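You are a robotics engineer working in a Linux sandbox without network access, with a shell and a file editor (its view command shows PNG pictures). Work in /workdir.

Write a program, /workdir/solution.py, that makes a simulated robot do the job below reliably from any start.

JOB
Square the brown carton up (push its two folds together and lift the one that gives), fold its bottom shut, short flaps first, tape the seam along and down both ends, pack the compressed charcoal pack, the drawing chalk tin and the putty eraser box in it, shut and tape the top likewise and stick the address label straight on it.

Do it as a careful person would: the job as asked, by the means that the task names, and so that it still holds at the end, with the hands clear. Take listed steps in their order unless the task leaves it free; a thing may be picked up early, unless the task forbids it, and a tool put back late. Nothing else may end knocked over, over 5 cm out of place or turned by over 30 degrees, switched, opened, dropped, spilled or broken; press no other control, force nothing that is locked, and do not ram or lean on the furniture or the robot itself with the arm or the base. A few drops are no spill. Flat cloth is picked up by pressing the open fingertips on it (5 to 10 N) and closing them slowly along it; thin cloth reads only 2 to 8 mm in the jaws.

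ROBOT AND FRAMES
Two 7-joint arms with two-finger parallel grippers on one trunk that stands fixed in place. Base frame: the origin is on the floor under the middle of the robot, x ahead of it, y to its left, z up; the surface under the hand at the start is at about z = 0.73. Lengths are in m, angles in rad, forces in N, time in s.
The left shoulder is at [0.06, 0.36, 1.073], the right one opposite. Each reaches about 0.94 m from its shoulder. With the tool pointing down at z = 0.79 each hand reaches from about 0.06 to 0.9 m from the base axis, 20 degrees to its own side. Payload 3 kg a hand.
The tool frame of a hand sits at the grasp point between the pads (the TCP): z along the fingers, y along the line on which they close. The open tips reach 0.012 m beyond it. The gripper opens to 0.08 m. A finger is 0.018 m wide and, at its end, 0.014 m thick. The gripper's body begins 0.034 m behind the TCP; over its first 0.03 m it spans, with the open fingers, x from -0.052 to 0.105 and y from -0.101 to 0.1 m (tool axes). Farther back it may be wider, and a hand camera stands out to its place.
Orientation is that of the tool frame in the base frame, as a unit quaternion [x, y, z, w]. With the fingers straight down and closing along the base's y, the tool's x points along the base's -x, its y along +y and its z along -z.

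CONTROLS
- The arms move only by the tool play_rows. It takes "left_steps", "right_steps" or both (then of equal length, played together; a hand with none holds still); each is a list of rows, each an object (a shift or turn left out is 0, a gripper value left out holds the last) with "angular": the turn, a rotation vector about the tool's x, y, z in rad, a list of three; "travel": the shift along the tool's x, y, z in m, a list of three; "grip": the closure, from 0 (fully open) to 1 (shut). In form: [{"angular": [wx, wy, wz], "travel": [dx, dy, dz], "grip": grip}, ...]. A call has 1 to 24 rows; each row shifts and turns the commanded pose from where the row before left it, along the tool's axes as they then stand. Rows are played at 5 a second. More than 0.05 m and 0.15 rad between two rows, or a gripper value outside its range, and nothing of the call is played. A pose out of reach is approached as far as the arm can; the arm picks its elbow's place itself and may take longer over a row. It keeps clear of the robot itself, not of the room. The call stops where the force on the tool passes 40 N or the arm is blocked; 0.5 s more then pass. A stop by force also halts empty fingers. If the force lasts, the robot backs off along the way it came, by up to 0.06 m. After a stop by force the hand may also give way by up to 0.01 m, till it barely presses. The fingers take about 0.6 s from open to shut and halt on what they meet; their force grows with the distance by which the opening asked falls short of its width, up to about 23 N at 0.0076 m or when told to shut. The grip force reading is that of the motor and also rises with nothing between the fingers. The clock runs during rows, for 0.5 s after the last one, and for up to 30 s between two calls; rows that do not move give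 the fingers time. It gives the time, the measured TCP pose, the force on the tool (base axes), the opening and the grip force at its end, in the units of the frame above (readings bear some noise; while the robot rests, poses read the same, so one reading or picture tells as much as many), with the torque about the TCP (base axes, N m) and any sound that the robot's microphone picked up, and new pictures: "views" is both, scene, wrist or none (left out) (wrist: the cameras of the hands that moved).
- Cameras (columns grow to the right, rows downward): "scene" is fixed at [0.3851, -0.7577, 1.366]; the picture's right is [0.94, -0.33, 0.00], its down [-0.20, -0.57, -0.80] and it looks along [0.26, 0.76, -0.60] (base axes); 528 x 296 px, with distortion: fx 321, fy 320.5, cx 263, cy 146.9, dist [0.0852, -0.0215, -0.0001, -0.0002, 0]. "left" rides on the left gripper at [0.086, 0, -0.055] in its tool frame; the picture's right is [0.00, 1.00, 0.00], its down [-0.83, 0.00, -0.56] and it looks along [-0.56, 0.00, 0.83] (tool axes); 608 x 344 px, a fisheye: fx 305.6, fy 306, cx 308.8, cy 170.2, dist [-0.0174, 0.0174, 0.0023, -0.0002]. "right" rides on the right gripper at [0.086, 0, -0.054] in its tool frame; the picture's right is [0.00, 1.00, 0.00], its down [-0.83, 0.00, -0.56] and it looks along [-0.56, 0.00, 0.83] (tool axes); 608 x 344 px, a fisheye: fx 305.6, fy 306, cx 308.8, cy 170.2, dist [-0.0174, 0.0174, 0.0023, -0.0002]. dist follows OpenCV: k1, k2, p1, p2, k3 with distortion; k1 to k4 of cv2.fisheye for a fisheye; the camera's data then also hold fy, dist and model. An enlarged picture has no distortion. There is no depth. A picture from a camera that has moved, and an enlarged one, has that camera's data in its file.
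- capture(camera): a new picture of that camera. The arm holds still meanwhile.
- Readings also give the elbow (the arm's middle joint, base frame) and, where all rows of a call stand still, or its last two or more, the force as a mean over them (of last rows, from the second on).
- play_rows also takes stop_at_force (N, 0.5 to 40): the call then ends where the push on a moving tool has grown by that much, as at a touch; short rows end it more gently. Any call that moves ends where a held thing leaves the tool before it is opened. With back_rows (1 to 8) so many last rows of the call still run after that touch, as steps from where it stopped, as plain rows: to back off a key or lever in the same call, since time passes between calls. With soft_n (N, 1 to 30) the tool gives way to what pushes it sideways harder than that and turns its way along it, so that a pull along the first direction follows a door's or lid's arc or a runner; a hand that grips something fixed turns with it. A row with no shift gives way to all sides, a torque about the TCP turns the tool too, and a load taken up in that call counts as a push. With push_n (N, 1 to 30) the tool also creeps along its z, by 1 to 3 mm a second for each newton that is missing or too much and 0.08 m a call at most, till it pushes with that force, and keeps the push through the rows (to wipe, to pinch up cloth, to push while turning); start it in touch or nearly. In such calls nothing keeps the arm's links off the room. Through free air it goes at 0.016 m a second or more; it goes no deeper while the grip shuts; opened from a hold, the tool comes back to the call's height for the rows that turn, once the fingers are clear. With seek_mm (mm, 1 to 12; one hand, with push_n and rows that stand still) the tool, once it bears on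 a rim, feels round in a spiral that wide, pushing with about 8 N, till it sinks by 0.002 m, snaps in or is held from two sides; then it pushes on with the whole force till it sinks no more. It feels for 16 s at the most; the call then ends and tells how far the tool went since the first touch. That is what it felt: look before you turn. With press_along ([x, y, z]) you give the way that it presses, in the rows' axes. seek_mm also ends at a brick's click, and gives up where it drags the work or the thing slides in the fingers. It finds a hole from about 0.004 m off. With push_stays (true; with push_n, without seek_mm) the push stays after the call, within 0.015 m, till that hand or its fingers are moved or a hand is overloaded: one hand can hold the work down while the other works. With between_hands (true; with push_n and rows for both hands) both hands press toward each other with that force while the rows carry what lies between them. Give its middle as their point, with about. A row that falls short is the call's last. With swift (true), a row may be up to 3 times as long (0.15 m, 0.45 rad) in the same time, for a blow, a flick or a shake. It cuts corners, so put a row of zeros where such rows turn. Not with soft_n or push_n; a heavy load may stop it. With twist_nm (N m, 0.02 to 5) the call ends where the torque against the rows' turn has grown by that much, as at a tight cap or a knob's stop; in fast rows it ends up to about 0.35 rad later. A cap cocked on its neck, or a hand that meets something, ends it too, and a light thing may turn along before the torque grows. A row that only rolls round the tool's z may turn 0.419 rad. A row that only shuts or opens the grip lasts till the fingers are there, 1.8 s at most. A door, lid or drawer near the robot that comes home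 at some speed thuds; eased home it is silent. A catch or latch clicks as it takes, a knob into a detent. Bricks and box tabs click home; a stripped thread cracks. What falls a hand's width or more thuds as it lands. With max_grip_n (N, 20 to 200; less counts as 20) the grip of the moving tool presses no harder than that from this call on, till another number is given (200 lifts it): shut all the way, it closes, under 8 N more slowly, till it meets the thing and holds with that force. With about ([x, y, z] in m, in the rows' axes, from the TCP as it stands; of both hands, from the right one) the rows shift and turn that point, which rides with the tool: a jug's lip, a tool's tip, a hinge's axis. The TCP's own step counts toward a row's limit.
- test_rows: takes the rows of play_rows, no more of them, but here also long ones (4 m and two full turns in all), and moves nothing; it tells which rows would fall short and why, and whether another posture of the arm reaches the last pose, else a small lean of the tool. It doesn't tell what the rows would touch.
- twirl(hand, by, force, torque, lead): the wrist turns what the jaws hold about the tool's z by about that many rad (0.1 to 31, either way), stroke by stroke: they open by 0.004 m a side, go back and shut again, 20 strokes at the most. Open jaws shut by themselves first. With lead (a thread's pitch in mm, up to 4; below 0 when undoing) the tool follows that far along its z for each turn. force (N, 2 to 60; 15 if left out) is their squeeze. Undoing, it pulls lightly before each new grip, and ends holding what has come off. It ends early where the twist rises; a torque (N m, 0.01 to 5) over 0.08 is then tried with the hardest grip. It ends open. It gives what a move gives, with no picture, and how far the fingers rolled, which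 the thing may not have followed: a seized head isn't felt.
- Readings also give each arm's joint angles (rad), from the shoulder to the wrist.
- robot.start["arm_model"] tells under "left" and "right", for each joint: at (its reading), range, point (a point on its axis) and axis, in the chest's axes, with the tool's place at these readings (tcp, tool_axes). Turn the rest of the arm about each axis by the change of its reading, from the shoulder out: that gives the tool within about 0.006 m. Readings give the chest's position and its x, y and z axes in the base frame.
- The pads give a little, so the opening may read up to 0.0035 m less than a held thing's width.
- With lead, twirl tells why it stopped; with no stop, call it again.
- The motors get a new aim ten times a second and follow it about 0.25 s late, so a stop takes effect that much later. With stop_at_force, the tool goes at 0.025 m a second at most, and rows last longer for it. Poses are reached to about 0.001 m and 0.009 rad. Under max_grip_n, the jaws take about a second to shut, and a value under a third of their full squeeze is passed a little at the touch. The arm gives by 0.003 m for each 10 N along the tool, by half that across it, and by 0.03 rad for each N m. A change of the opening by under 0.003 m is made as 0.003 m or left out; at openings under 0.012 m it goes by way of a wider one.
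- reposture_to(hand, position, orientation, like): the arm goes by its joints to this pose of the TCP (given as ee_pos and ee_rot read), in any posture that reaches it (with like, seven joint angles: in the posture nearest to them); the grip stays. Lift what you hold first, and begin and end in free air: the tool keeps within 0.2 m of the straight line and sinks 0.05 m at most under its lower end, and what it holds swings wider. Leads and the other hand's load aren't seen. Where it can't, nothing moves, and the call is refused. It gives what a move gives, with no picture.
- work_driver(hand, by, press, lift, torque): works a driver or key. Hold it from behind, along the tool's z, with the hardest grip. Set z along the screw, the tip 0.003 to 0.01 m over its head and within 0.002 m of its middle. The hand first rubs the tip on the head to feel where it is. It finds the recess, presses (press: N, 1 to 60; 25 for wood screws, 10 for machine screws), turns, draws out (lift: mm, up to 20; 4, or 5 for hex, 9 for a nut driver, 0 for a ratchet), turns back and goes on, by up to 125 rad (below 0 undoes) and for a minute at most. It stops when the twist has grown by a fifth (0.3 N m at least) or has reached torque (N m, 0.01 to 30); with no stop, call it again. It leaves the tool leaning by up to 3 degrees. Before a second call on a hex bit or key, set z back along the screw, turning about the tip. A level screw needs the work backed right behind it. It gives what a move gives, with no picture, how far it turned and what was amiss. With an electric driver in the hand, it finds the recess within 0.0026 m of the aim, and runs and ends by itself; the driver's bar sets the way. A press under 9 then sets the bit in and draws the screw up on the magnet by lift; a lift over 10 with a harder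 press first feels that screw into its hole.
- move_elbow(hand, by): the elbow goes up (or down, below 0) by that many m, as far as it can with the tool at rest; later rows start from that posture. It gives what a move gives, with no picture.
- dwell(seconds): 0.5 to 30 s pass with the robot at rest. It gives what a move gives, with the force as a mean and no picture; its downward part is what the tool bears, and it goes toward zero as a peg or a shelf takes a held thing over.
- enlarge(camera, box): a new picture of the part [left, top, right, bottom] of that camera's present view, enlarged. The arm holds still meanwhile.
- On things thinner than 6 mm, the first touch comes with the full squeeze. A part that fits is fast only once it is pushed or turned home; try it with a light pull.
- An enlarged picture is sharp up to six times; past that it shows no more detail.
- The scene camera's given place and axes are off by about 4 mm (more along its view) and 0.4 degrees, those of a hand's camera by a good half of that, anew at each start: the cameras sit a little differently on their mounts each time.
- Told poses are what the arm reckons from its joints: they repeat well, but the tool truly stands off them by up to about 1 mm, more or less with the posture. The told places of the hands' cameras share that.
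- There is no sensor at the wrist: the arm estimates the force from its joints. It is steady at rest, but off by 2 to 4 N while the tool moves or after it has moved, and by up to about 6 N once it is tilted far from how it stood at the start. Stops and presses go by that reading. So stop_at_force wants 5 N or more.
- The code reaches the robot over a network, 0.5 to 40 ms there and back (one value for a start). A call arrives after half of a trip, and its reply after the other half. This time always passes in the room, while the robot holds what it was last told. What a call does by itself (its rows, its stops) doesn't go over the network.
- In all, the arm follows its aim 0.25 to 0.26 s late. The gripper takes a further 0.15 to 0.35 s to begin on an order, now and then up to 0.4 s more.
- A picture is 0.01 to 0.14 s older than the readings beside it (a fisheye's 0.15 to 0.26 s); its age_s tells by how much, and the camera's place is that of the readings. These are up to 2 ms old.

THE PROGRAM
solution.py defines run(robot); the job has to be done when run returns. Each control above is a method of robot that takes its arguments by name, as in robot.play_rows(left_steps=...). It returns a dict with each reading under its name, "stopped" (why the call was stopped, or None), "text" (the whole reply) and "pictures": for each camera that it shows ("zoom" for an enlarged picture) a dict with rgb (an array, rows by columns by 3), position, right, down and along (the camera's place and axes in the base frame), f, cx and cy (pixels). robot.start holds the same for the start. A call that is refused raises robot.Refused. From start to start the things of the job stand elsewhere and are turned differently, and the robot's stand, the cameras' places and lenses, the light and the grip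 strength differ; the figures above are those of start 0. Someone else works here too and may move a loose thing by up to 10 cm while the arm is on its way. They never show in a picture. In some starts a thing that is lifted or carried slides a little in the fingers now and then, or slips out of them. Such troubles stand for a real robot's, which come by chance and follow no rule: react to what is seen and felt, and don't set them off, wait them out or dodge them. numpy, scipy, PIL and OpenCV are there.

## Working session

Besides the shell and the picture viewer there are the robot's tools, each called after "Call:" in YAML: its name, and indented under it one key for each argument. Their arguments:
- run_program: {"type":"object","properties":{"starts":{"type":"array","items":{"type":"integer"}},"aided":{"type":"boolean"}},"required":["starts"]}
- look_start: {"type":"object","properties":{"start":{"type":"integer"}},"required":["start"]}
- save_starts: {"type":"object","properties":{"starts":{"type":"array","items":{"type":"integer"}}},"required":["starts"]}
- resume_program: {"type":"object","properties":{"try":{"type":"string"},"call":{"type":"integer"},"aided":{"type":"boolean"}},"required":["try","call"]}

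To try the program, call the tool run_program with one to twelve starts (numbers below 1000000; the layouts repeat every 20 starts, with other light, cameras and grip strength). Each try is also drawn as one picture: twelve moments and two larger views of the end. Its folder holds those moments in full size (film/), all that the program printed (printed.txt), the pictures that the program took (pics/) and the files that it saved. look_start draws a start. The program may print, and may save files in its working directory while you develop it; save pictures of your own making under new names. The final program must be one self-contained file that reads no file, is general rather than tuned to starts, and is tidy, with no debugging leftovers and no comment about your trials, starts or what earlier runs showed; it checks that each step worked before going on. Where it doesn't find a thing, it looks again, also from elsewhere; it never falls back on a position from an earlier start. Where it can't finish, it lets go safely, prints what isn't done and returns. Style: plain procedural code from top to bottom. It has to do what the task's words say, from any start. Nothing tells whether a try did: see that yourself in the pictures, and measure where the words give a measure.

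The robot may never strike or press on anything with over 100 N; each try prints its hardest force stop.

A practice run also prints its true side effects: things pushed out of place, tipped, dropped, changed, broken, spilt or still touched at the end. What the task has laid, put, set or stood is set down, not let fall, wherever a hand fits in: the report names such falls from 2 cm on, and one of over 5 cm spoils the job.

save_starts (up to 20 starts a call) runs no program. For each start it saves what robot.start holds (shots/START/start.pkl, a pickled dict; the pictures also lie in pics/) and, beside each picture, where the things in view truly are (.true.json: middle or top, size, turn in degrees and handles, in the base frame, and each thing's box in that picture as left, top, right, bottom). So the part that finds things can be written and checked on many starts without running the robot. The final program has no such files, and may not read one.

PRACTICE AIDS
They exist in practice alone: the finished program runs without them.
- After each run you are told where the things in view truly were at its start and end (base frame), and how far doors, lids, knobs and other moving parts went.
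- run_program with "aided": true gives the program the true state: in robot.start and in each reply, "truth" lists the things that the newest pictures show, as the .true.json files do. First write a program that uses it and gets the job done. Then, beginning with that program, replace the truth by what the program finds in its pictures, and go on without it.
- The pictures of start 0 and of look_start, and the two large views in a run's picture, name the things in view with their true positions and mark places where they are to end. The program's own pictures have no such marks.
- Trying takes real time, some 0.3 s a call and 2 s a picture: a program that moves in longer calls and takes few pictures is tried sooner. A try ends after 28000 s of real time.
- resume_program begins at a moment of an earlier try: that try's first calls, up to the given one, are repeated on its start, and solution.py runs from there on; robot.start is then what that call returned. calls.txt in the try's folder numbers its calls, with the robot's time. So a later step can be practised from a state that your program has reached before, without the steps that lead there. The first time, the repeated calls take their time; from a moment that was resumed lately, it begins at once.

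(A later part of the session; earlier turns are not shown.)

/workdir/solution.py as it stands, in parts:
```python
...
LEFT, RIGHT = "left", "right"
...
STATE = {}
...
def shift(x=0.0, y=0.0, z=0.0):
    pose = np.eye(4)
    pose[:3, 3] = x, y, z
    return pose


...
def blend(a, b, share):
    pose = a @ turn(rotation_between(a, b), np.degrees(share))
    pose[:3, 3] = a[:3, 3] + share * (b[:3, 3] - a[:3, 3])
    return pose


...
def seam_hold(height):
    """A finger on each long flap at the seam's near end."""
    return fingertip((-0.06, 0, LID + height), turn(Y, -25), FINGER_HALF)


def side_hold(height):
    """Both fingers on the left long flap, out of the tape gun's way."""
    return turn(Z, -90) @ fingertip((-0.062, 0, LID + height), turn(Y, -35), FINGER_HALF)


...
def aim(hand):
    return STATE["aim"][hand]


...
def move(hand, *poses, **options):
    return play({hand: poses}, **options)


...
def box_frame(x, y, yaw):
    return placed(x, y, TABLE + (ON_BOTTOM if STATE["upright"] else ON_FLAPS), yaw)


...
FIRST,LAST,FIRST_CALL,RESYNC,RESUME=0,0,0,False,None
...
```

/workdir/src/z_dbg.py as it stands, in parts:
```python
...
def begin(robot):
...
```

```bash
    STATE["flaps"] = (*STATE["flaps"][:2], 88, 88)
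    find_box()
    expect(min(STATE["flaps"][2:]) > 70, "a short flap does not stay down")


def fold_long_flaps():
    carry("taping")
    box = box_frame(*STATE["carton"])
    first = min(STATE["flaps"][:2]) - 22

    def pose(hand, angle):
        return box @ long_flap_push(hand, angle, np.interp(angle, (0, 90), (0.06, 0.05)))

    travel({hand: box @ long_flap_push(hand, first, 0.11) for hand in HANDS}, gap=0.072)
    both(pose, [(angle,) for angle in np.linspace(first, 94, 11)], speed=0.05)
    call("dwell", seconds=8)
    both(pose, [(angle,) for angle in (75, 60, 45, 30)], speed=0.1)
    STATE["flaps"] = (53, 53, 88, 88)
    find_box()
    expect(min(STATE["flaps"][:2]) > 40, "a long flap does not stay down")


def colour_share(colour, points):
    """The share of some points in the base frame that show a colour, in the latest pictures of the carton."""
    fits = np.fmax.reduce([sample(view, colour, points) for view in STATE["views"]])
    return np.mean(fits > 0.5)


def tape_seam(gun_place):
    """The left hand holds the flaps down while the right one runs the gun up the far wall, along and down the near one."""
    box = box_frame(*STATE["carton"])
    wall = HALF_LENGTH + 0.012

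    def roll(*spots, **options):
        return move(RIGHT, *[box @ roller_at(*spot) @ shift(*HANDLE) @ DOWN for spot in spots], **options)

    travel({LEFT: box @ seam_hold(0.06), RIGHT: REST[RIGHT]}, gap=0.064)
    move(LEFT, box @ seam_hold(-0.005), speed=0.05)
    take_gun()
    over = box @ roller_at(0.15, 0.03, 0) @ shift(*HANDLE) @ DOWN
    travel({RIGHT: shift(y=-0.15) @ over}, over[2, 3])
    STATE["heard"] = ""
    roll((0.15, 0.03, 0), (0.15, -0.03, 0))
    roll((0.135, -0.05, 0), (wall, -0.05, 0), speed=0.025)
    roll((wall, 0, 0), (wall - 0.0025, 0.006, 0), (wall - 0.0085, 0.009, 0), (0.06, 0.007, 0), speed=0.05)

    move(LEFT, box @ seam_hold(0.007), speed=0.02)
    move(LEFT, box @ shift(-0.02) @ seam_hold(0.06), box @ shift(y=0.12) @ side_hold(0.06), box @ side_hold(0.02))
    move(LEFT, box @ side_hold(-0.005), speed=0.03)
    roll((0, 0.007, 0), (-0.06, 0.007, 25), (0.0085 - wall, 0.008, 55), (0.0025 - wall, 0.006, 55), (-wall, 0, 55),
         (-wall, -0.05, 55), speed=0.05, spin=23)
    roll((-wall, -0.05, 30), spin=10)
    roll((-0.14, -0.05, 30), (-0.17, -0.03, 30), (-0.17, 0.06, 30), speed=0.1)
    move(LEFT, box @ side_hold(0.015), speed=0.05)
    move(LEFT, box @ shift(y=0.1) @ side_hold(0.11))
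    move(RIGHT, shift(y=-0.2) @ aim(RIGHT))
    lay_gun(gun_place)

    STATE["flaps"] = (90, 90, 90, 90)
    box = find_box()
    seam = [[(along, 0, LID) for along in np.arange(-0.1, 0.101, 0.01)]]
    end = [[(-HALF_LENGTH - CARD, 0, LID - down) for down in np.arange(0.01, 0.036, 0.005)]]
    expect(min(colour_share("orange", apply(box, strip)) for strip in (seam, end)) > 0.7, "the tape is not on the seam")


def turn_over():
    """Both hands squeeze the long walls between their fingertips and roll the carton onto its taped bottom."""
    start = np.array(STATE["carton"])
    goal = np.array([*STATE["place"]["turned"][:2], start[2]])
    high = 0.112
    low = ON_FLAPS + LID - high

    def pose(hand, height, gap, roll, lean):
        x, y, yaw = start + (goal - start) * roll / 180
        return placed(x, y, TABLE + height, yaw) @ wall_press(hand, gap, roll, lean)

    travel({hand: pose(hand, 0.26, 0.05, 0, 45) for hand in HANDS}, gap=0.068)
    both(pose, [(high + 0.03, 0.025, 0, 30), (high, 0.01, 0, 12)])
    both(pose, [(high, -0.005, 0, 12)], speed=0.03)
    both(pose, [(0.13, -0.005, 0, 12), (0.18, -0.005, 0, 0)], speed=0.075, spin=23)
    both(pose, [(0.18, -0.005, roll, 0) for roll in range(15, 181, 15)], spin=28)
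    both(pose, [(0.14, -0.005, 180, -12), (low + 0.01, -0.005, 180, -12)], speed=0.1, spin=23)
    both(pose, [(low - 0.001, -0.005, 180, -12), (low, 0.01, 180, -12)], speed=0.02)
    both(pose, [(low + 0.02, 0.04, 180, -22), (0.25, 0.08, 180, -22)])
    STATE.update(carton=goal, flaps=(0, 0, 0, 0), upright=True)
    find_box()


def spread_long_flaps():
    """Bends the long flaps outward, so that a hand fits between them."""
    carry("folding")
    box = box_frame(*STATE["carton"])

    def pose(hand, outward, reach=0.06):
        return box @ long_flap_spread(hand, outward, reach)

    travel({hand: raised(pose(hand, -18), 0.05) for hand in HANDS}, gap=0.072)
    both(pose, [(-18, 0.066)], speed=0.1)
    both(pose, [(outward,) for outward in (0, 15, 30, 45, 60, 75, 85)], speed=0.075)
    call("dwell", seconds=6)
    both(pose, [(outward,) for outward in (70, 55, 40, 25)], speed=0.1)
    STATE["flaps"] = (-49, -49, 0, 0)
    find_box()
    expect(max(STATE["flaps"][:2]) < -35, "a long flap does not stay open")


# ---------------------------------------------------------------- packing and labelling

def pack(name):
    """Sets a thing on the stack in the carton's middle, where the short flaps swing past it."""
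    colour, size = GOODS[name]
    box = box_frame(*STATE["carton"])
    hold = fingertip((0, 0, size[2] - 0.011), turn(Y, 15 if len(STATE["packed"]) < 2 else 10))
    gap = size[1] + 0.022

    def grasp_of(x, y, yaw):
        return placed(x, y, BOARD, wrap(yaw - 45, 180) + 45) @ hold

    rest(RIGHT)
    find_small(LEFT, name, colour, box_shape(size, BOARD))
    grasp = grasp_of(*hover_over(LEFT, name, colour, box_shape(size, BOARD), lambda *item: raised(grasp_of(*item), 0.12), gap))
    move(LEFT, raised(grasp, 0.025))
    move(LEFT, grasp, touch=10)
    expect(tool(LEFT)[2, 3] < grasp[2, 3] + 0.004, f"the hand met something over the {name}")
    expect(abs(set_jaws(LEFT, 0) - size[1]) < 0.005, f"the {name} is not in the jaws")
    STATE["held"][LEFT] = name
    move(LEFT, raised(grasp, 0.03), speed=0.075)

    floor = TABLE + CARD + sum(GOODS[packed][1][2] for packed in STATE["packed"])
    inside = placed(*box[:2, 3], floor, yaw_of(box) + 90) @ shift(0.003)
    travel({LEFT: raised(inside @ hold, 0.08)}, TABLE + 0.25)
    expect(reading(LEFT, "opening") > size[1] - 0.005, f"the {name} slipped out of the jaws")
    move(LEFT, raised(inside @ hold, 0.02), speed=0.05)
    move(LEFT, raised(inside @ hold, -0.0005), touch=8)
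    set_jaws(LEFT, size[1] + 0.016)
    STATE["held"][LEFT] = None
    move(LEFT, raised(inside @ hold, 0.08), speed=0.075)
    travel({LEFT: raised(inside @ hold, 0.17)}, 0, JAWS)
    STATE[name], match = fit(pictures([LEFT]), colour, box_shape(size, floor), (*inside[:2, 3], yaw_of(inside)), (0.03, 0.03, 20))
    expect(match > 0.3, f"the {name} is not seen in the carton")
    STATE["packed"].append(name)


def stick_label():
    """Takes the label by the tab that overhangs its feeder, lays it on the left flap and presses it on."""
    name = "address label"
    box = box_frame(*STATE["carton"])

    def grasp_of(x, y, yaw):
        return label_hold(placed(x, y, LABEL_TOP + 0.003, wrap(yaw, 180)) @ shift(-LABEL_TAB / 2), 48)

    def hover_of(*label):
        return raised(grasp_of(*label) @ shift(z=-0.07), 0.06)

    rest(RIGHT)
    find_small(LEFT, name, "white", sheet_shape(LABEL_SIZE, LABEL_TOP))
    grasp = grasp_of(*hover_over(LEFT, name, "white", sheet_shape(LABEL_SIZE, LABEL_TOP), hover_of, JAWS))
    move(LEFT, grasp @ shift(z=-0.04))
    move(LEFT, grasp, speed=0.05)
    set_jaws(LEFT, 0)
    STATE["held"][LEFT] = name
    back = turn(Z, wrap(STATE[name][2], 180))
    move(LEFT, shift(*apply(back, (-0.01, 0, 0.03))) @ grasp, speed=0.04)
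    move(LEFT, shift(*apply(back, (-0.04, 0, 0.12))) @ grasp, speed=0.1)

    top = box @ shift(0, HALF_WIDTH / 2, LID)

    def lay(slope, pitch):
        return label_hold(top @ shift(0.05 - 2 * LABEL_TAB * cos(slope), 0, 0.002 + 2 * LABEL_TAB * sin(slope)), pitch)

    travel({LEFT: raised(lay(50, 42), 0.015)}, TABLE + 0.24)
    move(LEFT, lay(50, 42), lay(35, 48), lay(20, 53), lay(10, 55), lay(0, 55), speed=0.04, spin=14)
    set_jaws(LEFT, 0.016)
    STATE["held"][LEFT] = None
    move(LEFT, shift(*top[:3, :3] @ (-0.036, 0, 0.006)) @ aim(LEFT), speed=0.02)
    move(LEFT, shift(*top[:3, :3] @ (-0.02, 0, 0.08)) @ aim(LEFT))

    def press(along, height):
        return top @ fingertip((along, 0, height), turn(X, -10))

    travel({LEFT: press(LABEL_TAB, 0.02)}, TABLE + 0.16, 0)
    for along in (LABEL_TAB, 0, -LABEL_TAB):
        move(LEFT, press(along, 0.015))
        move(LEFT, press(along, -0.005), speed=0.025)
        call("dwell", seconds=1)
        move(LEFT, press(along, 0.015), speed=0.04)

    box = find_box()
    top = box @ shift(0, HALF_WIDTH / 2, LID)
    label, match = spot(STATE["views"], "white", sheet_shape(LABEL_SIZE, top[2, 3]), (*top[:2, 3], yaw_of(top)), (0.03, 0.03, 20))
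    expect(match > LIKELY and abs(wrap(label[2] - yaw_of(box), 180)) < 8, "the label is not straight on the carton")


# ---------------------------------------------------------------- the job

def let_go():
    """Sets down whatever a hand holds, and takes the hands clear."""
    if STATE["held"][RIGHT] == "tape gun":
        move(RIGHT, raised(aim(RIGHT), 0.08), speed=0.08)
        lay_gun("aside")
    for hand in HANDS:
        if STATE["held"][hand]:
            move(hand, raised(aim(hand), -0.3), touch=6)
            set_jaws(hand, JAWS)
            STATE["held"][hand] = None
    play({hand: [aim(hand) @ shift(z=-0.03)] for hand in HANDS}, speed=0.08)
    rest(*HANDS)


JOB = (("find the carton", survey),
       ("put the tape gun aside", gun_aside),
       ("lay the flat carton out", lay_out_flat),
       ("square the carton up", square_up),
       ("stand the carton on end", stand_up),
       ("fold the bottom's short flaps", fold_short_flaps),
       ("fold the bottom's long flaps", fold_long_flaps),
       ("tape the bottom", lambda: tape_seam("aside")),
       ("turn the carton over", turn_over),
       ("open the top", spread_long_flaps),
       *((f"pack the {name}", lambda name=name: pack(name)) for name in GOODS),
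       ("fold the top's short flaps", fold_short_flaps),
       ("fold the top's long flaps", fold_long_flaps),
       ("tape the top", lambda: tape_seam("gun's own")),
       ("stick the label on", stick_label))


def begin(robot):
    STATE.update(robot=robot, readings=dict(robot.start), heard="", packed=[], green={}, held=dict.fromkeys(HANDS),
                 mount={hand: np.eye(4) for hand in HANDS})
    STATE["aim"] = {hand: tool(hand) for hand in HANDS}


def attempt(step, tries=1):
    for _ in range(tries):
        try:
            step()
            return True
        except Trouble as trouble:
            print("Trouble:", trouble)
            let_go()
    return False


def run(robot):
    begin(robot)
    for index, (_, step) in enumerate(JOB):
        if not attempt(step):
            print("Not done:", "; ".join(name for name, _ in JOB[index:]))
            return
    rest(*HANDS)
    print("The carton is packed, taped and labelled.")
E
cat > src/z_dbg.py <<'E'


# ================================================================ development only
import pickle, base64, time, traceback
np.set_printoptions(suppress=True, linewidth=170, precision=3)
DBG = {'n': FIRST_CALL, 'T': {}, 'fresh': {}, 'k': 0, 'log': []}
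_call, _make_view, _fit, _attempt, _begin, _run, _spot, _plan, _play = call, make_view, fit, attempt, begin, run, spot, plan_places, play
SHORT = {'brown': 'brown carton', 'red': 'red tape gun', 'black': 'compressed charcoal pack', 'teal': 'drawing chalk tin', 'yellow': 'putty eraser box', 'white': 'address label'}
def note(r):
    tr = r.get('truth')
    if tr:
        tr = tr['things'] if isinstance(tr, dict) else tr
        DBG['fresh'] = {t['name']: t for t in tr}; DBG['T'].update(DBG['fresh'])
def call(control, **a):
    r = _call(control, **a); DBG['n'] += 1; note(r)
    extra = [l for l in r['text'].split('\n') if l and not l.startswith(('time', 'left_', 'right_', 'chest', 'left joints', 'right joints', 'truth'))]
    import sys
    f = sys._getframe(1); names = []
    while f and len(names) < 3:
        if f.f_code.co_name not in ('play', 'move', 'both', '<listcomp>', '<lambda>', 'attempt', 'run', '<genexpr>'): names.append('%s:%d' % (f.f_code.co_name, f.f_lineno))
        f = f.f_back
    DBG['log'].append('%d t%.0f %s %s | %s | %s | %s' % (DBG['n'], r.get('time', 0), control[:4], '<'.join(names[:2]), ' '.join('%s%s F%s o%.4f' % (h[0].upper(), reading(h, 'ee_pos'), reading(h, 'contact_force'), reading(h, 'opening')) for h in HANDS if control == 'dwell' or h + '_steps' in a), angles(), ' '.join(extra)[:200]))
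    if extra and 'stop_at_force' not in a and control != 'capture': print('   #%d' % DBG['n'], names[0], ' '.join(extra)[:160])
    return r
def angles():
    T = DBG['fresh']; c = T.get('brown carton')
    s = ' '.join(''.join(w[0] for w in k.split()[2:]) + '=%.0f' % t['now'] for k, t in sorted(T.items()) if 'now' in t and abs(t['now']) > 1.5 and 'back wall' not in k and 'right wall' not in k)
    return s + (' c%s y%.0f t%.0f' % (c['centre'], c['yaw'], c['tilt']) if c else '')
def make_view(hand, picture, tool, opening):
    v = _make_view(hand, picture, tool, opening); DBG['k'] += 1; v['id'] = DBG['n']
    p = {k: x for k, x in picture.items() if k != 'rgb'}
    pickle.dump(dict(hand=hand, picture=p, tool=tool, opening=opening, truth=DBG['fresh'], mount=STATE['mount'], green=dict(STATE['green'])), open('view%03d.pkl' % DBG['n'], 'wb'))
    return v
def true_pose(colour, shape):
    T = DBG['fresh']; t = T.get(SHORT[colour])
    if not t: return None
    x, y, a = *t['centre'][:2], t['yaw']
    if colour == 'red': return x + 0.0047 * sin(a), y - 0.0047 * cos(a), a
    if colour == 'white': return x, y, a + 90
    if shape is flat_shape: return x + 0.08 * cos(a), y + 0.08 * sin(a), a
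    if shape in (standing_shape, upright_shape):
        b = T.get('brown carton back wall')
        return b and ((x + b['centre'][0]) / 2, (y + b['centre'][1]) / 2, a)
    return x, y, a
def fit(views, colour, shape, guess, spread, mounts=False):
    t0 = time.process_time(); n, q = _fit(views, colour, shape, guess, spread, mounts); t = true_pose(colour, shape)
    print('  fit %s %s %s q%.2f (%.3f %.3f %.1f)%s%s' % (views[0].get('id'), colour, getattr(shape, '__name__', '')[:4].strip('<lam') if colour != 'brown' else shape.__name__[:4], q, *n[:3], ' ' + str(np.round(n[3:]).astype(int)) if len(n) > 3 and not mounts else '',
          ' err %.1f %.1f %.1f' % ((n[0] - t[0]) * 1000, (n[1] - t[1]) * 1000, wrap(n[2] - t[2], 180)) if t else ''), angles().split(' c[')[0] if len(n) > 3 and t and not mounts else '')
    if mounts: print('  mounts', (n[3:].reshape(2, 6) * [1000, 1000, 1000, 1, 1, 1]).round(1).tolist())
    return n, q
def plan_places(*a):
    _plan(*a); print('  places', {k: tuple(round(float(x), 3) for x in v[:2]) for k, v in STATE['place'].items()})
def begin(robot):
    _begin(robot); note(robot.start)
    if RESUME: STATE.update(pickle.loads(base64.b64decode(RESUME)))
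    if RESUME and RESYNC: STATE['aim'] = {h: tool(h) for h in HANDS}
class Stop(Exception): pass
def attempt(step, *a, **k):
    index = [s for _, s in JOB].index(step) if step in [s for _, s in JOB] else None
    if index is not None:
        if index < FIRST: return True
        if index > LAST: raise Stop()
        pickle.dump({k: v for k, v in STATE.items() if k not in ('robot', 'readings', 'views', 'heard')}, open('state_%02d_%d.pkl' % (index, DBG['n']), 'wb'))
        print('== %d %s  #%d t%.0f' % (index, JOB[index][0], DBG['n'], STATE['readings']['time']))
    return _attempt(step, *a, **k)
def run(robot):
    try: _run(robot)
    except Stop: pickle.dump({k: v for k, v in STATE.items() if k not in ('robot', 'readings', 'views', 'heard')}, open('state_%02d_%d.pkl' % (LAST + 1, DBG['n']), 'wb'))
    except Exception: print(traceback.format_exc())
    print('end #%d t%.0f cpu %.0f' % (DBG['n'], STATE['readings']['time'], time.process_time()))
    open('log.txt', 'w').write('\n'.join(DBG['log']) + '\n')
E
cat > mk.py <<'E'
#!/usr/bin/env python3
# mk.py final | mk.py [last] | mk.py resume <try> <first> [last]
import sys,glob,base64
src=''.join(open(f'/workdir/src/{f}.py').read() for f in ('a_head','b_shapes','c_robot','d_vision','e_steps'))
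a=sys.argv[1:]
if a[:1]!=['final']:
    first,last,call,res=0,99,0,None
    if a[:1]==['resume']:
        first=int(a[2]); f=glob.glob(f'/workdir/runs/{a[1]}*/state_{first:02d}_*.pkl'); assert len(f)==1,f; f=f[0]
        call=int(f[:-4].split('_')[-1]); res=base64.b64encode(open(f,'rb').read()).decode(); last=int(a[3]) if a[3:] else 99
        print('resume',f.split('/')[-2],'call',call)
    elif a: last=int(a[0])
    src+=f'\n\nFIRST,LAST,FIRST_CALL,RESYNC,RESUME={first},{last},{call},False,{res!r}\n'+open('/workdir/src/z_dbg.py').read()
open('/workdir/solution.py','w').write(src); compile(src,'solution.py','exec')
E
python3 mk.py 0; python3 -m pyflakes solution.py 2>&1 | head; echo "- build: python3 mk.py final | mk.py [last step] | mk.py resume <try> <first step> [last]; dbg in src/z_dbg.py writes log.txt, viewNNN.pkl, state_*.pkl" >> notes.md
```

```text
python3.13: No module named pyflakes
```

Call:
run_program:
  starts: [6]
  aided: true

```text
start 6: the program ran to its end; ended at 12 s after 9 calls; force stops 0; side effects: none; picture: runs/056_start6/film.png
truly, at the start (base frame, m): brown carton middle [0.562, -0.218, 0.732], turned -10.0 degrees; compressed charcoal pack middle [0.501, 0.088, 0.76], turned 84.0 degrees; brown carton inside top [0.555, -0.257, 0.813], turned -10.0 degrees; drawing chalk tin middle [0.589, 0.064, 0.759], turned 84.0 degrees; putty eraser box middle [0.59, 0.179, 0.765], turned 174.0 degrees; address label middle [0.724, 0.109, 0.805], turned -96.0 degrees; order board middle [0.548, 0.113, 0.746], turned 84.0 degrees; brown carton left bottom flap middle [0.518, -0.294, 0.738], turned to 0.0 degrees (shut 90.0, open 0.0); brown carton left wall middle [0.532, -0.213, 0.738], turned to 2.0 degrees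 (shut 90.0, open 0.0); brown carton front bottom flap middle [0.547, -0.303, 0.732], turned to 0.0 degrees (shut 90.0, open 0.0); label feeder middle [0.75, 0.106, 0.767], turned -96.0 degrees; brown carton left top flap middle [0.546, -0.132, 0.738], turned to 0.0 degrees (shut 90.0, open 0.0); brown carton front top flap middle [0.576, -0.133, 0.732], turned to 0.0 degrees (shut 90.0, open 0.0); brown carton back bottom flap middle [0.705, -0.33, 0.741], turned to 0.0 degrees (shut 90.0, open 0.0); brown carton back wall middle [0.719, -0.245, 0.741], turned to 178.0 degrees (shut 90.0, open 0.0)
truly, at the end (base frame, m): compressed charcoal pack middle [0.501, 0.088, 0.76], turned 84.0 degrees; brown carton inside top [0.555, -0.257, 0.813], turned -10.0 degrees; drawing chalk tin middle [0.589, 0.064, 0.759], turned 84.0 degrees; putty eraser box middle [0.59, 0.179, 0.765], turned 174.0 degrees; address label middle [0.724, 0.109, 0.805], turned -96.0 degrees; red tape gun middle [0.645, -0.548, 0.759], turned -8.0 degrees; label feeder middle [0.75, 0.106, 0.767], turned -96.0 degrees; brown carton back bottom flap middle [0.705, -0.33, 0.741], turned to 0.0 degrees (shut 90.0, open 0.0); brown carton back top flap middle [0.734, -0.16, 0.741], turned to 0.0 degrees (shut 90.0, open 0.0); brown carton front top flap middle [0.576, -0.133, 0.732], turned to 0.0 degrees (shut 90.0, open 0.0); brown carton left top flap middle [0.546, -0.132, 0.738], turned to 0.0 degrees (shut 90.0, open 0.0); brown carton back wall middle [0.719, -0.245, 0.741], turned to 178.0 degrees (shut 90.0, open 0.0); order board middle [0.548, 0.113, 0.746], turned 84.0 degrees; brown carton front bottom flap middle [0.547, -0.303, 0.732], turned to 0.0 degrees (shut 90.0, open 0.0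); brown carton left bottom flap middle [0.518, -0.294, 0.738], turned to 0.0 degrees (shut 90.0, open 0.0); brown carton left wall middle [0.532, -0.213, 0.738], turned to 2.0 degrees (shut 90.0, open 0.0)
truly, parts that move: brown carton left bottom flap turns from 90 (shut) to 0 (open) degrees: 0 at the start, 0 to 0 on the way, 0 at the end; brown carton left wall turns from 90 (shut) to 0 (open) degrees: 2 at the start, 2 to 2 on the way, 2 at the end; brown carton front bottom flap turns from 90 (shut) to 0 (open) degrees: 0 at the start, 0 to 0 on the way, 0 at the end; brown carton left top flap turns from 90 (shut) to 0 (open) degrees: 0 at the start, 0 to 0 on the way, 0 at the end; brown carton front top flap turns from 90 (shut) to 0 (open) degrees: 0 at the start, 0 to 0 on the way, 0 at the end; brown carton back bottom flap turns from 90 (shut) to 0 (open) degrees: 0 at the start, 0 to 0 on the way, 0 at the end; brown carton back wall turns from 90 (shut) to 0 (open) degrees: 178 at the start, 178 to 178 on the way, 178 at the end; brown carton back top flap turns from 90 (shut) to 0 (open) degrees: 0 at the start, 0 to 0 on the way, 0 at the end
== 0 find the carton  #0 t0
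  fit 2 brown flat q0.78 (0.638 -0.234 -9.8) err -2.8 -2.5 0.2 
  fit 5 brown flat q0.77 (0.641 -0.235 -10.0) err 0.7 -3.2 0.0 
  fit 5 brown flat q0.77 (0.641 -0.235 -10.0) err 0.7 -3.2 0.0 
  fit 2 brown flat q1.00 (0.640 -0.233 -9.8) 
  mounts [[0.4, 1.4, 7.1, 0.2, -0.0, -0.2], [1.9, -4.1, -0.9, -0.6, 0.1, 0.2]]
  places {'flat': (0.62, -0.31), 'folding': (0.59, -0.16), 'taping': (0.62, -0.215), 'turned': (0.57, -0.29), 'aside': (0.615, -0.79)}
end #9 t12 cpu 4
```

```bash
cd /workdir; python3 mk.py
```

```text
(no output)
```

Call:
run_program:
  starts: [6]
  aided: true

```text
start 6: the program ran to its end; ended at 280 s after 136 calls; force stops 0; side effects: none; picture: runs/057_start6/film.png
truly, at the start (base frame, m): brown carton middle [0.562, -0.218, 0.732], turned -10.0 degrees; compressed charcoal pack middle [0.501, 0.088, 0.76], turned 84.0 degrees; brown carton inside top [0.555, -0.257, 0.813], turned -10.0 degrees; drawing chalk tin middle [0.589, 0.064, 0.759], turned 84.0 degrees; putty eraser box middle [0.59, 0.179, 0.765], turned 174.0 degrees; address label middle [0.724, 0.109, 0.805], turned -96.0 degrees; order board middle [0.548, 0.113, 0.746], turned 84.0 degrees; brown carton left bottom flap middle [0.518, -0.294, 0.738], turned to 0.0 degrees (shut 90.0, open 0.0); brown carton left wall middle [0.532, -0.213, 0.738], turned to 2.0 degrees (shut 90.0, open 0.0); brown carton front bottom flap middle [0.547, -0.303, 0.732], turned to 0.0 degrees (shut 90.0, open 0.0); label feeder middle [0.75, 0.106, 0.767], turned -96.0 degrees; brown carton left top flap middle [0.546, -0.132, 0.738], turned to 0.0 degrees (shut 90.0, open 0.0); brown carton front top flap middle [0.576, -0.133, 0.732], turned to 0.0 degrees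 (shut 90.0, open 0.0); brown carton back bottom flap middle [0.705, -0.33, 0.741], turned to 0.0 degrees (shut 90.0, open 0.0); brown carton back wall middle [0.719, -0.245, 0.741], turned to 178.0 degrees (shut 90.0, open 0.0)
truly, at the end (base frame, m): brown carton middle [0.378, -0.273, 0.038], turned -79.0 degrees; compressed charcoal pack middle [0.501, 0.088, 0.76], turned 84.0 degrees; drawing chalk tin middle [0.589, 0.064, 0.759], turned 84.0 degrees; putty eraser box middle [0.59, 0.179, 0.765], turned 174.0 degrees; address label middle [0.724, 0.109, 0.805], turned -96.0 degrees
truly, parts that move: brown carton left bottom flap turns from 90 (shut) to 0 (open) degrees: 0 at the start, 0 to 151.2 on the way, 90.6 at the end; brown carton left wall turns from 90 (shut) to 0 (open) degrees: 2 at the start, 2 to 135 on the way, 87.6 at the end; brown carton front bottom flap turns from 90 (shut) to 0 (open) degrees: 0 at the start, 0 to 90.3 on the way, 40.2 at the end; brown carton left top flap turns from 90 (shut) to 0 (open) degrees: 0 at the start, 0 to 0 on the way, 0 at the end; brown carton front top flap turns from 90 (shut) to 0 (open) degrees: 0 at the start, 0 to 1.7 on the way, 1.7 at the end; brown carton back bottom flap turns from 90 (shut) to 0 (open) degrees: 0 at the start, -2.3 to 90.3 on the way, 53.2 at the end; brown carton back wall turns from 90 (shut) to 0 (open) degrees: 178 at the start, 45 to 178 on the way, 92.4 at the end; brown carton back top flap turns from 90 (shut) to 0 (open) degrees: 0 at the start, -2.4 to 6.1 on the way, 0.1 at the end
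q0.91 (0.620 -0.217 -0.6) [90 58 54 88 88] err -0.1 -1.9 0.4 bbf=53 fbf=53 lbf=91 lw=90 rbf=87
== 7 tape the bottom  #98 t202
  fit 102 red gun_ q0.83 (0.616 -0.790 0.3) 
   #111 roll:869 heard: rip
   #113 tape_seam:882 heard: rip
   #115 roll:869 heard: rip
   #118 roll:869 heard: snap
   #121 tape_seam:890 heard: thud, thud
  fit 127 brown stan q0.03 (0.628 -0.215 -16.6) [90 96 90 90 90] 
  fit 127 brown stan q0.07 (0.686 -0.248 8.4) [ 86  90  98 101  90] 
  fit 130 brown stan q0.00 (0.620 -0.217 -0.6) [90 90 90 90 90] 
  fit 130 brown stan q0.09 (0.809 -0.128 -1.5) [86 88 71 91 90] 
  fit 133 brown stan q0.03 (0.629 -0.246 10.4) [89 71 90 90 90] 
  fit 133 brown stan q0.08 (0.831 -0.127 31.7) [89 89 85 90 90] 
Trouble: the carton is not seen as it should be
   #136 travel:342 the left forearm leant on something, up to 37 N stops so far: 1 stopped in row 6 (left hand): the arm was blocked; the commanded pose is now the measured one
Traceback (most recent call last):
  File "solution.py", line 1070, in attempt
    step()
    ~~~~^^
  File "solution.py", line 1051, in <lambda>
    ("tape the bottom", lambda: tape_seam("aside")),
                                ~~~~~~~~~^^^^^^^^^
  File "solution.py", line 894, in tape_seam
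    box = find_box()
  File "solution.py", line 799, in find_box
    numbers = find_carton(shape, (90, *STATE["flaps"]), (4, 10, 10, 10, 10), 0.07 if STATE["upright"] else 0.14)
  File "solution.py", line 560, in find_carton
    raise Trouble("the carton is not seen as it should be")
<run_path>.Trouble: the carton is not seen as it should be

During handling of the above exception, another exception occurred:

Traceback (most recent call last):
  File "solution.py", line 1155, in run
    try: _run(robot)
         ~~~~^^^^^^^
  File "solution.py", line 1081, in run
    if not attempt(step):
           ~~~~~~~^^^^^^
  File "solution.py", line 1153, in attempt
    return _attempt(step, *a, **k)
  File "solution.py", line 1074, in attempt
    let_go()
    ~~~~~~^^
  File "solution.py", line 1041, in let_go
    rest(*HANDS)
    ~~~~^^^^^^^^
  File "solution.py", line 349, in rest
    travel(goals)
    ~~~~~~^^^^^^^
  File "solution.py", line 342, in travel
    play(paths, gap=gap)
    ~~~~^^^^^^^^^^^^^^^^
  File "solution.py", line 309, in play
    raise Trouble(reply["stopped"] or "a pose is out of reach")
<run_path>.Trouble: stopped in row 6 (left hand): the arm was blocked; the commanded pose is now the measured one

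end #136 t280 cpu 11
```

```bash
cd /workdir; head -48 runs/057_start6/printed.txt | cut -c1-160; sed -n '98,124p' runs/057_start6/log.txt | cut -c1-200
```

```text
== 0 find the carton  #0 t0
  fit 2 brown flat q0.76 (0.638 -0.234 -9.8) err -2.8 -2.4 0.2 
  fit 5 brown flat q0.78 (0.641 -0.235 -10.0) err 0.6 -3.1 0.0 
  fit 5 brown flat q0.78 (0.641 -0.235 -10.0) err 0.6 -3.1 0.0 
  fit 2 brown flat q1.00 (0.640 -0.233 -9.8) 
  mounts [[0.3, 1.2, 7.1, 0.2, -0.0, -0.2], [1.9, -4.1, -1.0, -0.6, 0.1, 0.2]]
  places {'flat': (0.62, -0.31), 'folding': (0.59, -0.16), 'taping': (0.62, -0.215), 'turned': (0.57, -0.29), 'aside': (0.615, -0.79)}
== 1 put the tape gun aside  #9 t12
  fit 12 red gun_ q0.84 (0.640 -0.553 -7.9) err -4.7 0.1 0.1 
  fit 14 red gun_ q0.86 (0.639 -0.552 -7.9) err -4.9 0.3 0.1 
== 2 lay the flat carton out  #22 t40
  fit 24 brown flat q1.00 (0.640 -0.233 -9.8) err -1.1 -1.3 0.2 
  fit 31 brown flat q1.00 (0.624 -0.313 -88.4) err -0.7 -1.7 -0.4 
== 3 square the carton up  #32 t61
  fit 51 brown lyin q0.93 (0.624 -0.283 -88.9) [92] err 0.1 -1.9 0.1 lw=92
== 4 stand the carton on end  #52 t106
  fit 54 brown lyin q0.93 (0.624 -0.283 -88.8) [92] err 0.1 -2.1 0.2 lw=92
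  fit 66 brown stan q0.96 (0.587 -0.158 -39.8) [87  2  1  1  1] err 0.6 -0.8 0.2 lw=87
== 5 fold the bottom's short flaps  #67 t132
  fit 69 brown stan q0.96 (0.587 -0.158 -39.8) [87  2  1  2  1] err 0.7 -0.9 0.2 lw=87
  fit 77 brown stan q0.91 (0.591 -0.161 -39.9) [ 90   2   1 134  88] err 0.8 -1.2 0.1 lbf=91 lw=90 rbf=83
== 6 fold the bottom's long flaps  #78 t160
  fit 80 brown stan q0.91 (0.591 -0.161 -40.0) [ 90   2   1 134  88] err 0.5 -1.1 0.0 lbf=91 lw=90 rbf=83
  fit 89 brown stan q0.87 (0.622 -0.216 -0.5) [ 87   2   3 134  88] err -0.1 -1.3 -0.5 lbf=91 lw=88 rbf=83
  fit 97 brown stan q0.91 (0.620 -0.217 -0.6) [90 58 54 88 88] err -0.1 -1.9 0.4 bbf=53 fbf=53 lbf=91 lw=90 rbf=87
== 7 tape the bottom  #98 t202
  fit 102 red gun_ q0.83 (0.616 -0.790 0.3) 
   #111 roll:869 heard: rip
   #113 tape_seam:882 heard: rip
   #115 roll:869 heard: rip
   #118 roll:869 heard: snap
   #121 tape_seam:890 heard: thud, thud
  fit 127 brown stan q0.03 (0.628 -0.215 -16.6) [90 96 90 90 90] 
  fit 127 brown stan q0.07 (0.686 -0.248 8.4) [ 86  90  98 101  90] 
  fit 130 brown stan q0.00 (0.620 -0.217 -0.6) [90 90 90 90 90] 
  fit 130 brown stan q0.09 (0.809 -0.128 -1.5) [86 88 71 91 90] 
  fit 133 brown stan q0.03 (0.629 -0.246 10.4) [89 71 90 90 90] 
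  fit 133 brown stan q0.08 (0.831 -0.127 31.7) [89 89 85 90 90] 
Trouble: the carton is not seen as it should be
   #136 travel:342 the left forearm leant on something, up to 37 N stops so far: 1 stopped in row 6 (left hand): the arm was blocked; the commanded pose is now 
Traceback (most recent call last):
  File "solution.py", line 1070, in attempt
    step()
    ~~~~^^
  File "solution.py", line 1051, in <lambda>
    ("tape the bottom", lambda: tape_seam("aside")),
                                ~~~~~~~~~^^^^^^^^^
  File "solution.py", line 894, in tape_seam
98 t0 capt pictures:533<look_at:540 |  | bbf=53 fbf=53 lbf=91 lw=90 rbf=87 c[0.62, -0.297, 0.856] y-1 t90 | taken
99 t206 play travel:342<tape_seam:871 | L[0.5642, -0.2168, 0.9803] F[-1.5, -0.6, -1.3] o0.0640 R[0.4793, -0.58, 1.1003] F[0.4, -0.7, -0.7] o0.0643 | bbf=53 fbf=53 lbf=91 lw=90 rbf=87 c[0.62, -0.297, 0
100 t208 play tape_seam:872<<module>:74 | L[0.5633, -0.2181, 0.9212] F[-2.0, 0.3, 7.8] o0.0631 | bbf=88 fbf=87 lbf=91 lw=90 rbf=90 c[0.62, -0.298, 0.856] y-1 t90 | 
101 t211 play travel:342<hover_over:578 | R[0.5734, -0.8026, 0.9284] F[-0.4, -0.3, 0.8] o0.0561 | bbf=88 fbf=88 lbf=91 lw=90 rbf=90 c[0.62, -0.298, 0.856] y-1 t90 | 
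102 t0 capt pictures:533<hover_over:579 |  | bbf=88 fbf=88 lbf=91 lw=90 rbf=90 c[0.62, -0.298, 0.856] y-1 t90 | taken
103 t212 play take_gun:656<tape_seam:873 | R[0.5728, -0.8042, 0.8134] F[-0.8, 0.2, -0.6] o0.0561 | bbf=88 fbf=88 lbf=91 lw=90 rbf=90 c[0.62, -0.298, 0.856] y-1 t90 | 
104 t215 play take_gun:657<tape_seam:873 | R[0.573, -0.8038, 0.7586] F[-2.1, -0.6, 0.9] o0.0561 | bbf=88 fbf=88 lbf=91 lw=90 rbf=90 c[0.62, -0.298, 0.856] y-1 t90 | 
105 t216 play set_jaws:323<take_gun:658 | R[0.5726, -0.8035, 0.7584] F[-0.8, -1.1, 0.4] o0.0218 | bbf=88 fbf=88 lbf=91 lw=90 rbf=90 c[0.62, -0.298, 0.856] y-1 t90 | 
106 t218 play take_gun:660<tape_seam:873 | R[0.5724, -0.8028, 0.8581] F[-0.8, 1.5, -5.4] o0.0218 | bbf=88 fbf=88 lbf=91 lw=90 rbf=90 c[0.62, -0.298, 0.856] y-1 t90 | 
107 t223 play travel:342<tape_seam:875 | R[0.8035, -0.3648, 1.1183] F[-3.3, 1.2, -0.3] o0.0218 | bbf=88 fbf=88 lbf=91 lw=90 rbf=90 c[0.62, -0.298, 0.856] y-1 t90 | 
108 t224 play travel:342<tape_seam:875 | R[0.8042, -0.3639, 1.1179] F[-3.2, 0.6, 0.0] o0.0218 | bbf=88 fbf=88 lbf=91 lw=90 rbf=90 c[0.62, -0.298, 0.856] y-1 t90 | 
109 t226 play roll:869<tape_seam:877 | R[0.8052, -0.2158, 1.0604] F[-0.4, 0.2, 1.0] o0.0218 | bbf=88 fbf=88 lbf=91 lw=90 rbf=90 c[0.62, -0.298, 0.856] y-1 t90 | 
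110 t228 play roll:869<tape_seam:878 | R[0.7774, -0.2148, 1.0403] F[0.5, 1.6, 0.5] o0.0218 | bbf=88 fbf=88 lbf=91 lw=90 rbf=90 c[0.62, -0.298, 0.856] y-1 t90 | 
111 t231 play roll:869<tape_seam:879 | R[0.7162, -0.2148, 1.1019] F[5.8, 1.8, 8.0] o0.0266 | bbf=89 fbf=88 lbf=91 lw=90 rbf=90 c[0.619, -0.298, 0.856] y-1 t90 | heard: rip
112 t232 play tape_seam:881<<module>:74 | L[0.5626, -0.2171, 0.9292] F[-2.3, -0.4, 0.2] o0.0641 | bbf=79 fbf=79 lbf=91 lw=90 rbf=89 c[0.618, -0.298, 0.856] y-1 t90 | 
113 t236 play tape_seam:882<<module>:74 | L[0.6207, -0.1566, 0.9412] F[-1.4, 0.4, -0.9] o0.0640 | bbf=53 fbf=53 lbf=91 rbf=87 c[0.482, -0.296, 0.856] y-2 t90 | heard: rip
114 t238 play tape_seam:883<<module>:74 | L[0.6213, -0.1561, 0.9214] F[-0.8, 1.0, 7.4] o0.0641 | bbf=86 btf=4 fbf=53 lbf=91 rbf=90 c[0.482, -0.292, 0.857] y-2 t90 | 
115 t243 play roll:869<tape_seam:884 | R[0.4877, -0.2135, 1.0852] F[2.7, -1.0, 3.0] o0.0223 | bbf=90 fbf=53 lbf=91 rbf=90 c[0.415, -0.211, 0.861] y-35 t90 | heard: rip
116 t248 play roll:869<tape_seam:884 | R[0.3678, -0.2099, 0.9926] F[-1.9, 4.3, 9.6] o0.0293 | bbf=90 btf=-2 fbf=64 lbf=91 lw=88 rbf=90 c[0.399, -0.198, 0.856] y-40 t90 | 
117 t251 play roll:869<tape_seam:886 | R[0.4343, -0.2122, 1.0377] F[-11.1, -3.6, 19.6] o0.0322 | bbf=90 btf=6 fbf=53 lbf=91 lw=88 rbf=90 c[0.41, -0.191, 0.86] y-40 t90 | 
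118 t253 play roll:869<tape_seam:887 | R[0.3882, -0.211, 1.1416] F[-0.8, 3.2, -1.1] o0.0218 | bbf=88 fbf=30 ftf=2 lbf=91 rbf=90 c[0.398, -0.185, 0.857] y-43 t90 | heard: snap
119 t254 play tape_seam:888<<module>:74 | L[0.6206, -0.156, 0.9355] F[-1.6, -0.5, -0.8] o0.0640 | bbf=54 fbf=38 ftf=2 lbf=91 rbf=89 c[0.391, -0.189, 0.855] y-43 t89 | 
120 t255 play tape_seam:889<<module>:74 | L[0.6211, -0.0562, 1.0312] F[-0.2, -0.3, 0.0] o0.0640 | bbf=53 fbf=40 lbf=91 lw=88 rbf=89 c[0.388, -0.189, 0.855] y-43 t88 | 
121 t256 play tape_seam:890<<module>:74 | R[0.3879, -0.4117, 1.1412] F[-2.0, -0.3, -1.4] o0.0218 |  c[0.378, -0.271, 0.038] y-78 t53 | heard: thud, thud
122 t261 play travel:342<lay_gun:665 | R[0.5751, -0.8026, 0.7873] F[-0.1, 2.4, -1.9] o0.0218 |  c[0.378, -0.273, 0.038] y-79 t53 | 
123 t263 play lay_gun:666<tape_seam:891 | R[0.5725, -0.8018, 0.7575] F[-0.6, -1.0, -0.7] o0.0218 |  c[0.378, -0.273, 0.038] y-79 t53 | 
124 t264 play set_jaws:323<lay_gun:667 | R[0.5727, -0.8016, 0.7561] F[-1.4, -0.2, -0.4] o0.0559 |  c[0.378, -0.273, 0.038] y-79 t53 | 
```

View /workdir/runs/057_start6/film.png

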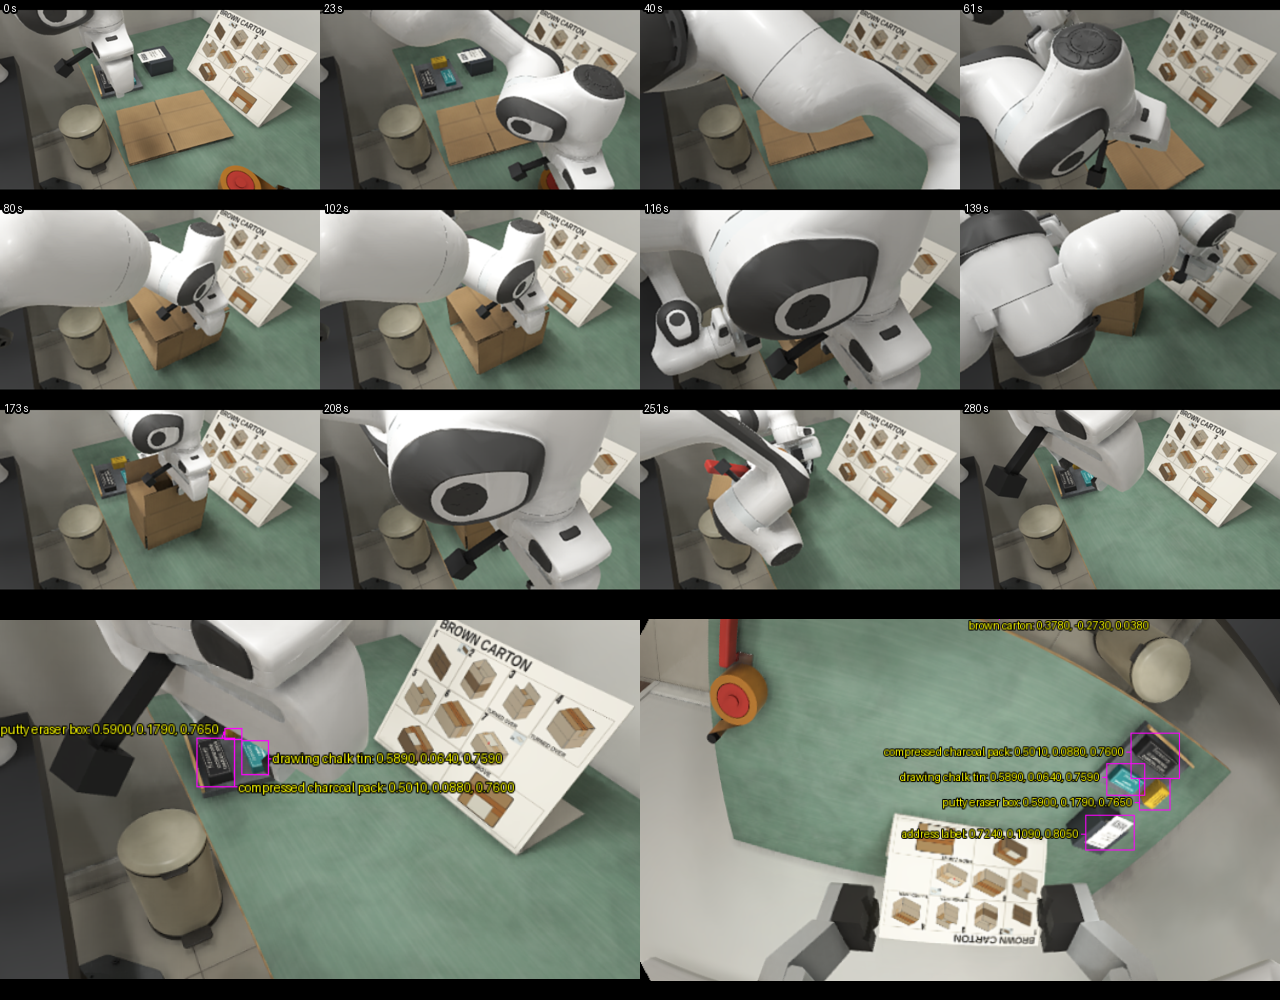

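```bash
cd /workdir; cat > mkx.py <<'E'
#!/usr/bin/env python3
# mkx.py <try> <state step> <call> <experiment file>: experiment() runs with that step's STATE, aim = measured
import sys,glob,base64
src=''.join(open(f'/workdir/src/{f}.py').read() for f in ('a_head','b_shapes','c_robot','d_vision','e_steps'))
t,first,call,x=sys.argv[1:]
f=glob.glob(f'/workdir/runs/{t}*/state_{int(first):02d}_*.pkl')[0]
res=base64.b64encode(open(f,'rb').read()).decode()
src+=f'\n\nFIRST,LAST,FIRST_CALL,RESYNC,RESUME=0,99,{call},{int(f[:-4].split("_")[-1])!=int(call)},{res!r}\n'+open('/workdir/src/z_dbg.py').read()+'''
def zoom(name,c,half=0.25):
    p=DBG.get('scene') or call('capture',camera='scene')['pictures']['scene']; DBG['scene']=p
    d=np.array(c)-p['position']; z=d@p['along']; u=p['cx']+p['f']*(d@p['right'])/z; v=p['cy']+p['f']*(d@p['down'])/z; r=p['f']*half/z
    cv2.imwrite(name+'.png',np.asarray(call('enlarge',camera='scene',box=[int(b) for b in (max(0,u-r),max(0,v-r),min(527,u+r),min(295,v+r))])['pictures']['zoom']['rgb'])[:,:,::-1])
def snap(name,hand): cv2.imwrite(name+'.png',np.asarray(call('capture',camera=hand)['pictures'][hand]['rgb'])[:,:,::-1])
'''+open(x).read()+'\ndef _run(robot):\n    begin(robot); experiment()\n'
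open('/workdir/solution.py','w').write(src); compile(src,'solution.py','exec')
E
cat > x.py <<'E'
def experiment():
    box=box_frame(*STATE['carton'])
    snap('r0',RIGHT); snap('l0',LEFT)
    for i,h in enumerate((0.015,0.025,0.035,0.045,0.06)):
        move(LEFT, box@shift(-0.02*h/0.06)@seam_hold(h),speed=0.05); call('dwell',seconds=0.5)
        if i in (1,4): snap('l%d'%i,LEFT); snap('r%d'%i,RIGHT)
    a,b=aim(LEFT),box @ shift(y=0.12) @ side_hold(0.06)
    for s in (0.25,0.5,0.75,1): move(LEFT,blend(a,b,s))
    snap('l5',LEFT)
E
python3 mkx.py 057 7 112 x.py
```

```text
(no output)
```

Call:
resume_program:
  try: "057_start6"
  call: 112
  aided: true

```text
start 6: the program ran to its end; ended at 247 s after 21 calls; force stops 0; side effects: parcel gun is still touched; picture: runs/058_start6/film.png
truly, at the start (base frame, m): brown carton middle [0.562, -0.218, 0.732], turned -10.0 degrees; compressed charcoal pack middle [0.501, 0.088, 0.76], turned 84.0 degrees; brown carton inside top [0.555, -0.257, 0.813], turned -10.0 degrees; drawing chalk tin middle [0.589, 0.064, 0.759], turned 84.0 degrees; putty eraser box middle [0.59, 0.179, 0.765], turned 174.0 degrees; address label middle [0.724, 0.109, 0.805], turned -96.0 degrees; order board middle [0.548, 0.113, 0.746], turned 84.0 degrees; brown carton left bottom flap middle [0.518, -0.294, 0.738], turned to 0.0 degrees (shut 90.0, open 0.0); brown carton left wall middle [0.532, -0.213, 0.738], turned to 2.0 degrees (shut 90.0, open 0.0); brown carton front bottom flap middle [0.547, -0.303, 0.732], turned to 0.0 degrees (shut 90.0, open 0.0); label feeder middle [0.75, 0.106, 0.767], turned -96.0 degrees; brown carton left top flap middle [0.546, -0.132, 0.738], turned to 0.0 degrees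 (shut 90.0, open 0.0); brown carton front top flap middle [0.576, -0.133, 0.732], turned to 0.0 degrees (shut 90.0, open 0.0); brown carton back bottom flap middle [0.705, -0.33, 0.741], turned to 0.0 degrees (shut 90.0, open 0.0); brown carton back wall middle [0.719, -0.245, 0.741], turned to 178.0 degrees (shut 90.0, open 0.0)
truly, at the end (base frame, m): brown carton middle [0.558, -0.298, 0.856], turned -1.0 degrees; compressed charcoal pack middle [0.501, 0.088, 0.76], turned 84.0 degrees; drawing chalk tin middle [0.589, 0.064, 0.759], turned 84.0 degrees; putty eraser box middle [0.59, 0.179, 0.765], turned 174.0 degrees; address label middle [0.724, 0.109, 0.805], turned -96.0 degrees; red tape gun middle [0.733, -0.215, 1.045], turned 28.0 degrees; brown carton back bottom flap middle [0.559, -0.166, 0.927], turned to 52.5 degrees (shut 90.0, open 0.0); brown carton back wall middle [0.56, -0.134, 0.856], turned to 90.1 degrees (shut 90.0, open 0.0); brown carton right bottom flap middle [0.63, -0.217, 0.9], turned to 87.4 degrees (shut 90.0, open 0.0); brown carton right wall middle [0.671, -0.217, 0.856], turned to 89.9 degrees (shut 90.0, open 0.0); brown carton front bottom flap middle [0.558, -0.265, 0.927], turned to 52.7 degrees (shut 90.0, open 0.0); brown carton left bottom flap middle [0.488, -0.215, 0.898], turned to 90.6 degrees (shut 90.0, open 0.0); brown carton back top flap middle [0.56, -0.134, 0.77], turned to 0.8 degrees (shut 90.0, open 0.0); brown carton right top flap middle [0.671, -0.217, 0.774], turned to -0.0 degrees (shut 90.0, open 0.0); brown carton left wall middle [0.447, -0.215, 0.856], turned to 89.9 degrees (shut 90.0, open 0.0); label feeder middle [0.75, 0.106, 0.767], turned -96.0 degrees
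truly, parts that move: brown carton left bottom flap turns from 90 (shut) to 0 (open) degrees: 0 at the start, 0 to 151.2 on the way, 90.6 at the end; brown carton left wall turns from 90 (shut) to 0 (open) degrees: 2 at the start, 2 to 135 on the way, 89.9 at the end; brown carton front bottom flap turns from 90 (shut) to 0 (open) degrees: 0 at the start, 0 to 90.3 on the way, 52.7 at the end; brown carton left top flap turns from 90 (shut) to 0 (open) degrees: 0 at the start, 0 to 0 on the way, 0 at the end; brown carton front top flap turns from 90 (shut) to 0 (open) degrees: 0 at the start, 0 to 0.9 on the way, 0.7 at the end; brown carton back bottom flap turns from 90 (shut) to 0 (open) degrees: 0 at the start, -2.3 to 90.3 on the way, 52.5 at the end; brown carton back wall turns from 90 (shut) to 0 (open) degrees: 178 at the start, 45 to 178 on the way, 90.1 at the end; brown carton back top flap turns from 90 (shut) to 0 (open) degrees: 0 at the start, 0 to 1.3 on the way, 0.8 at the end
   #117 experiment:1170 heard: rip
end #133 t247 cpu 1
```

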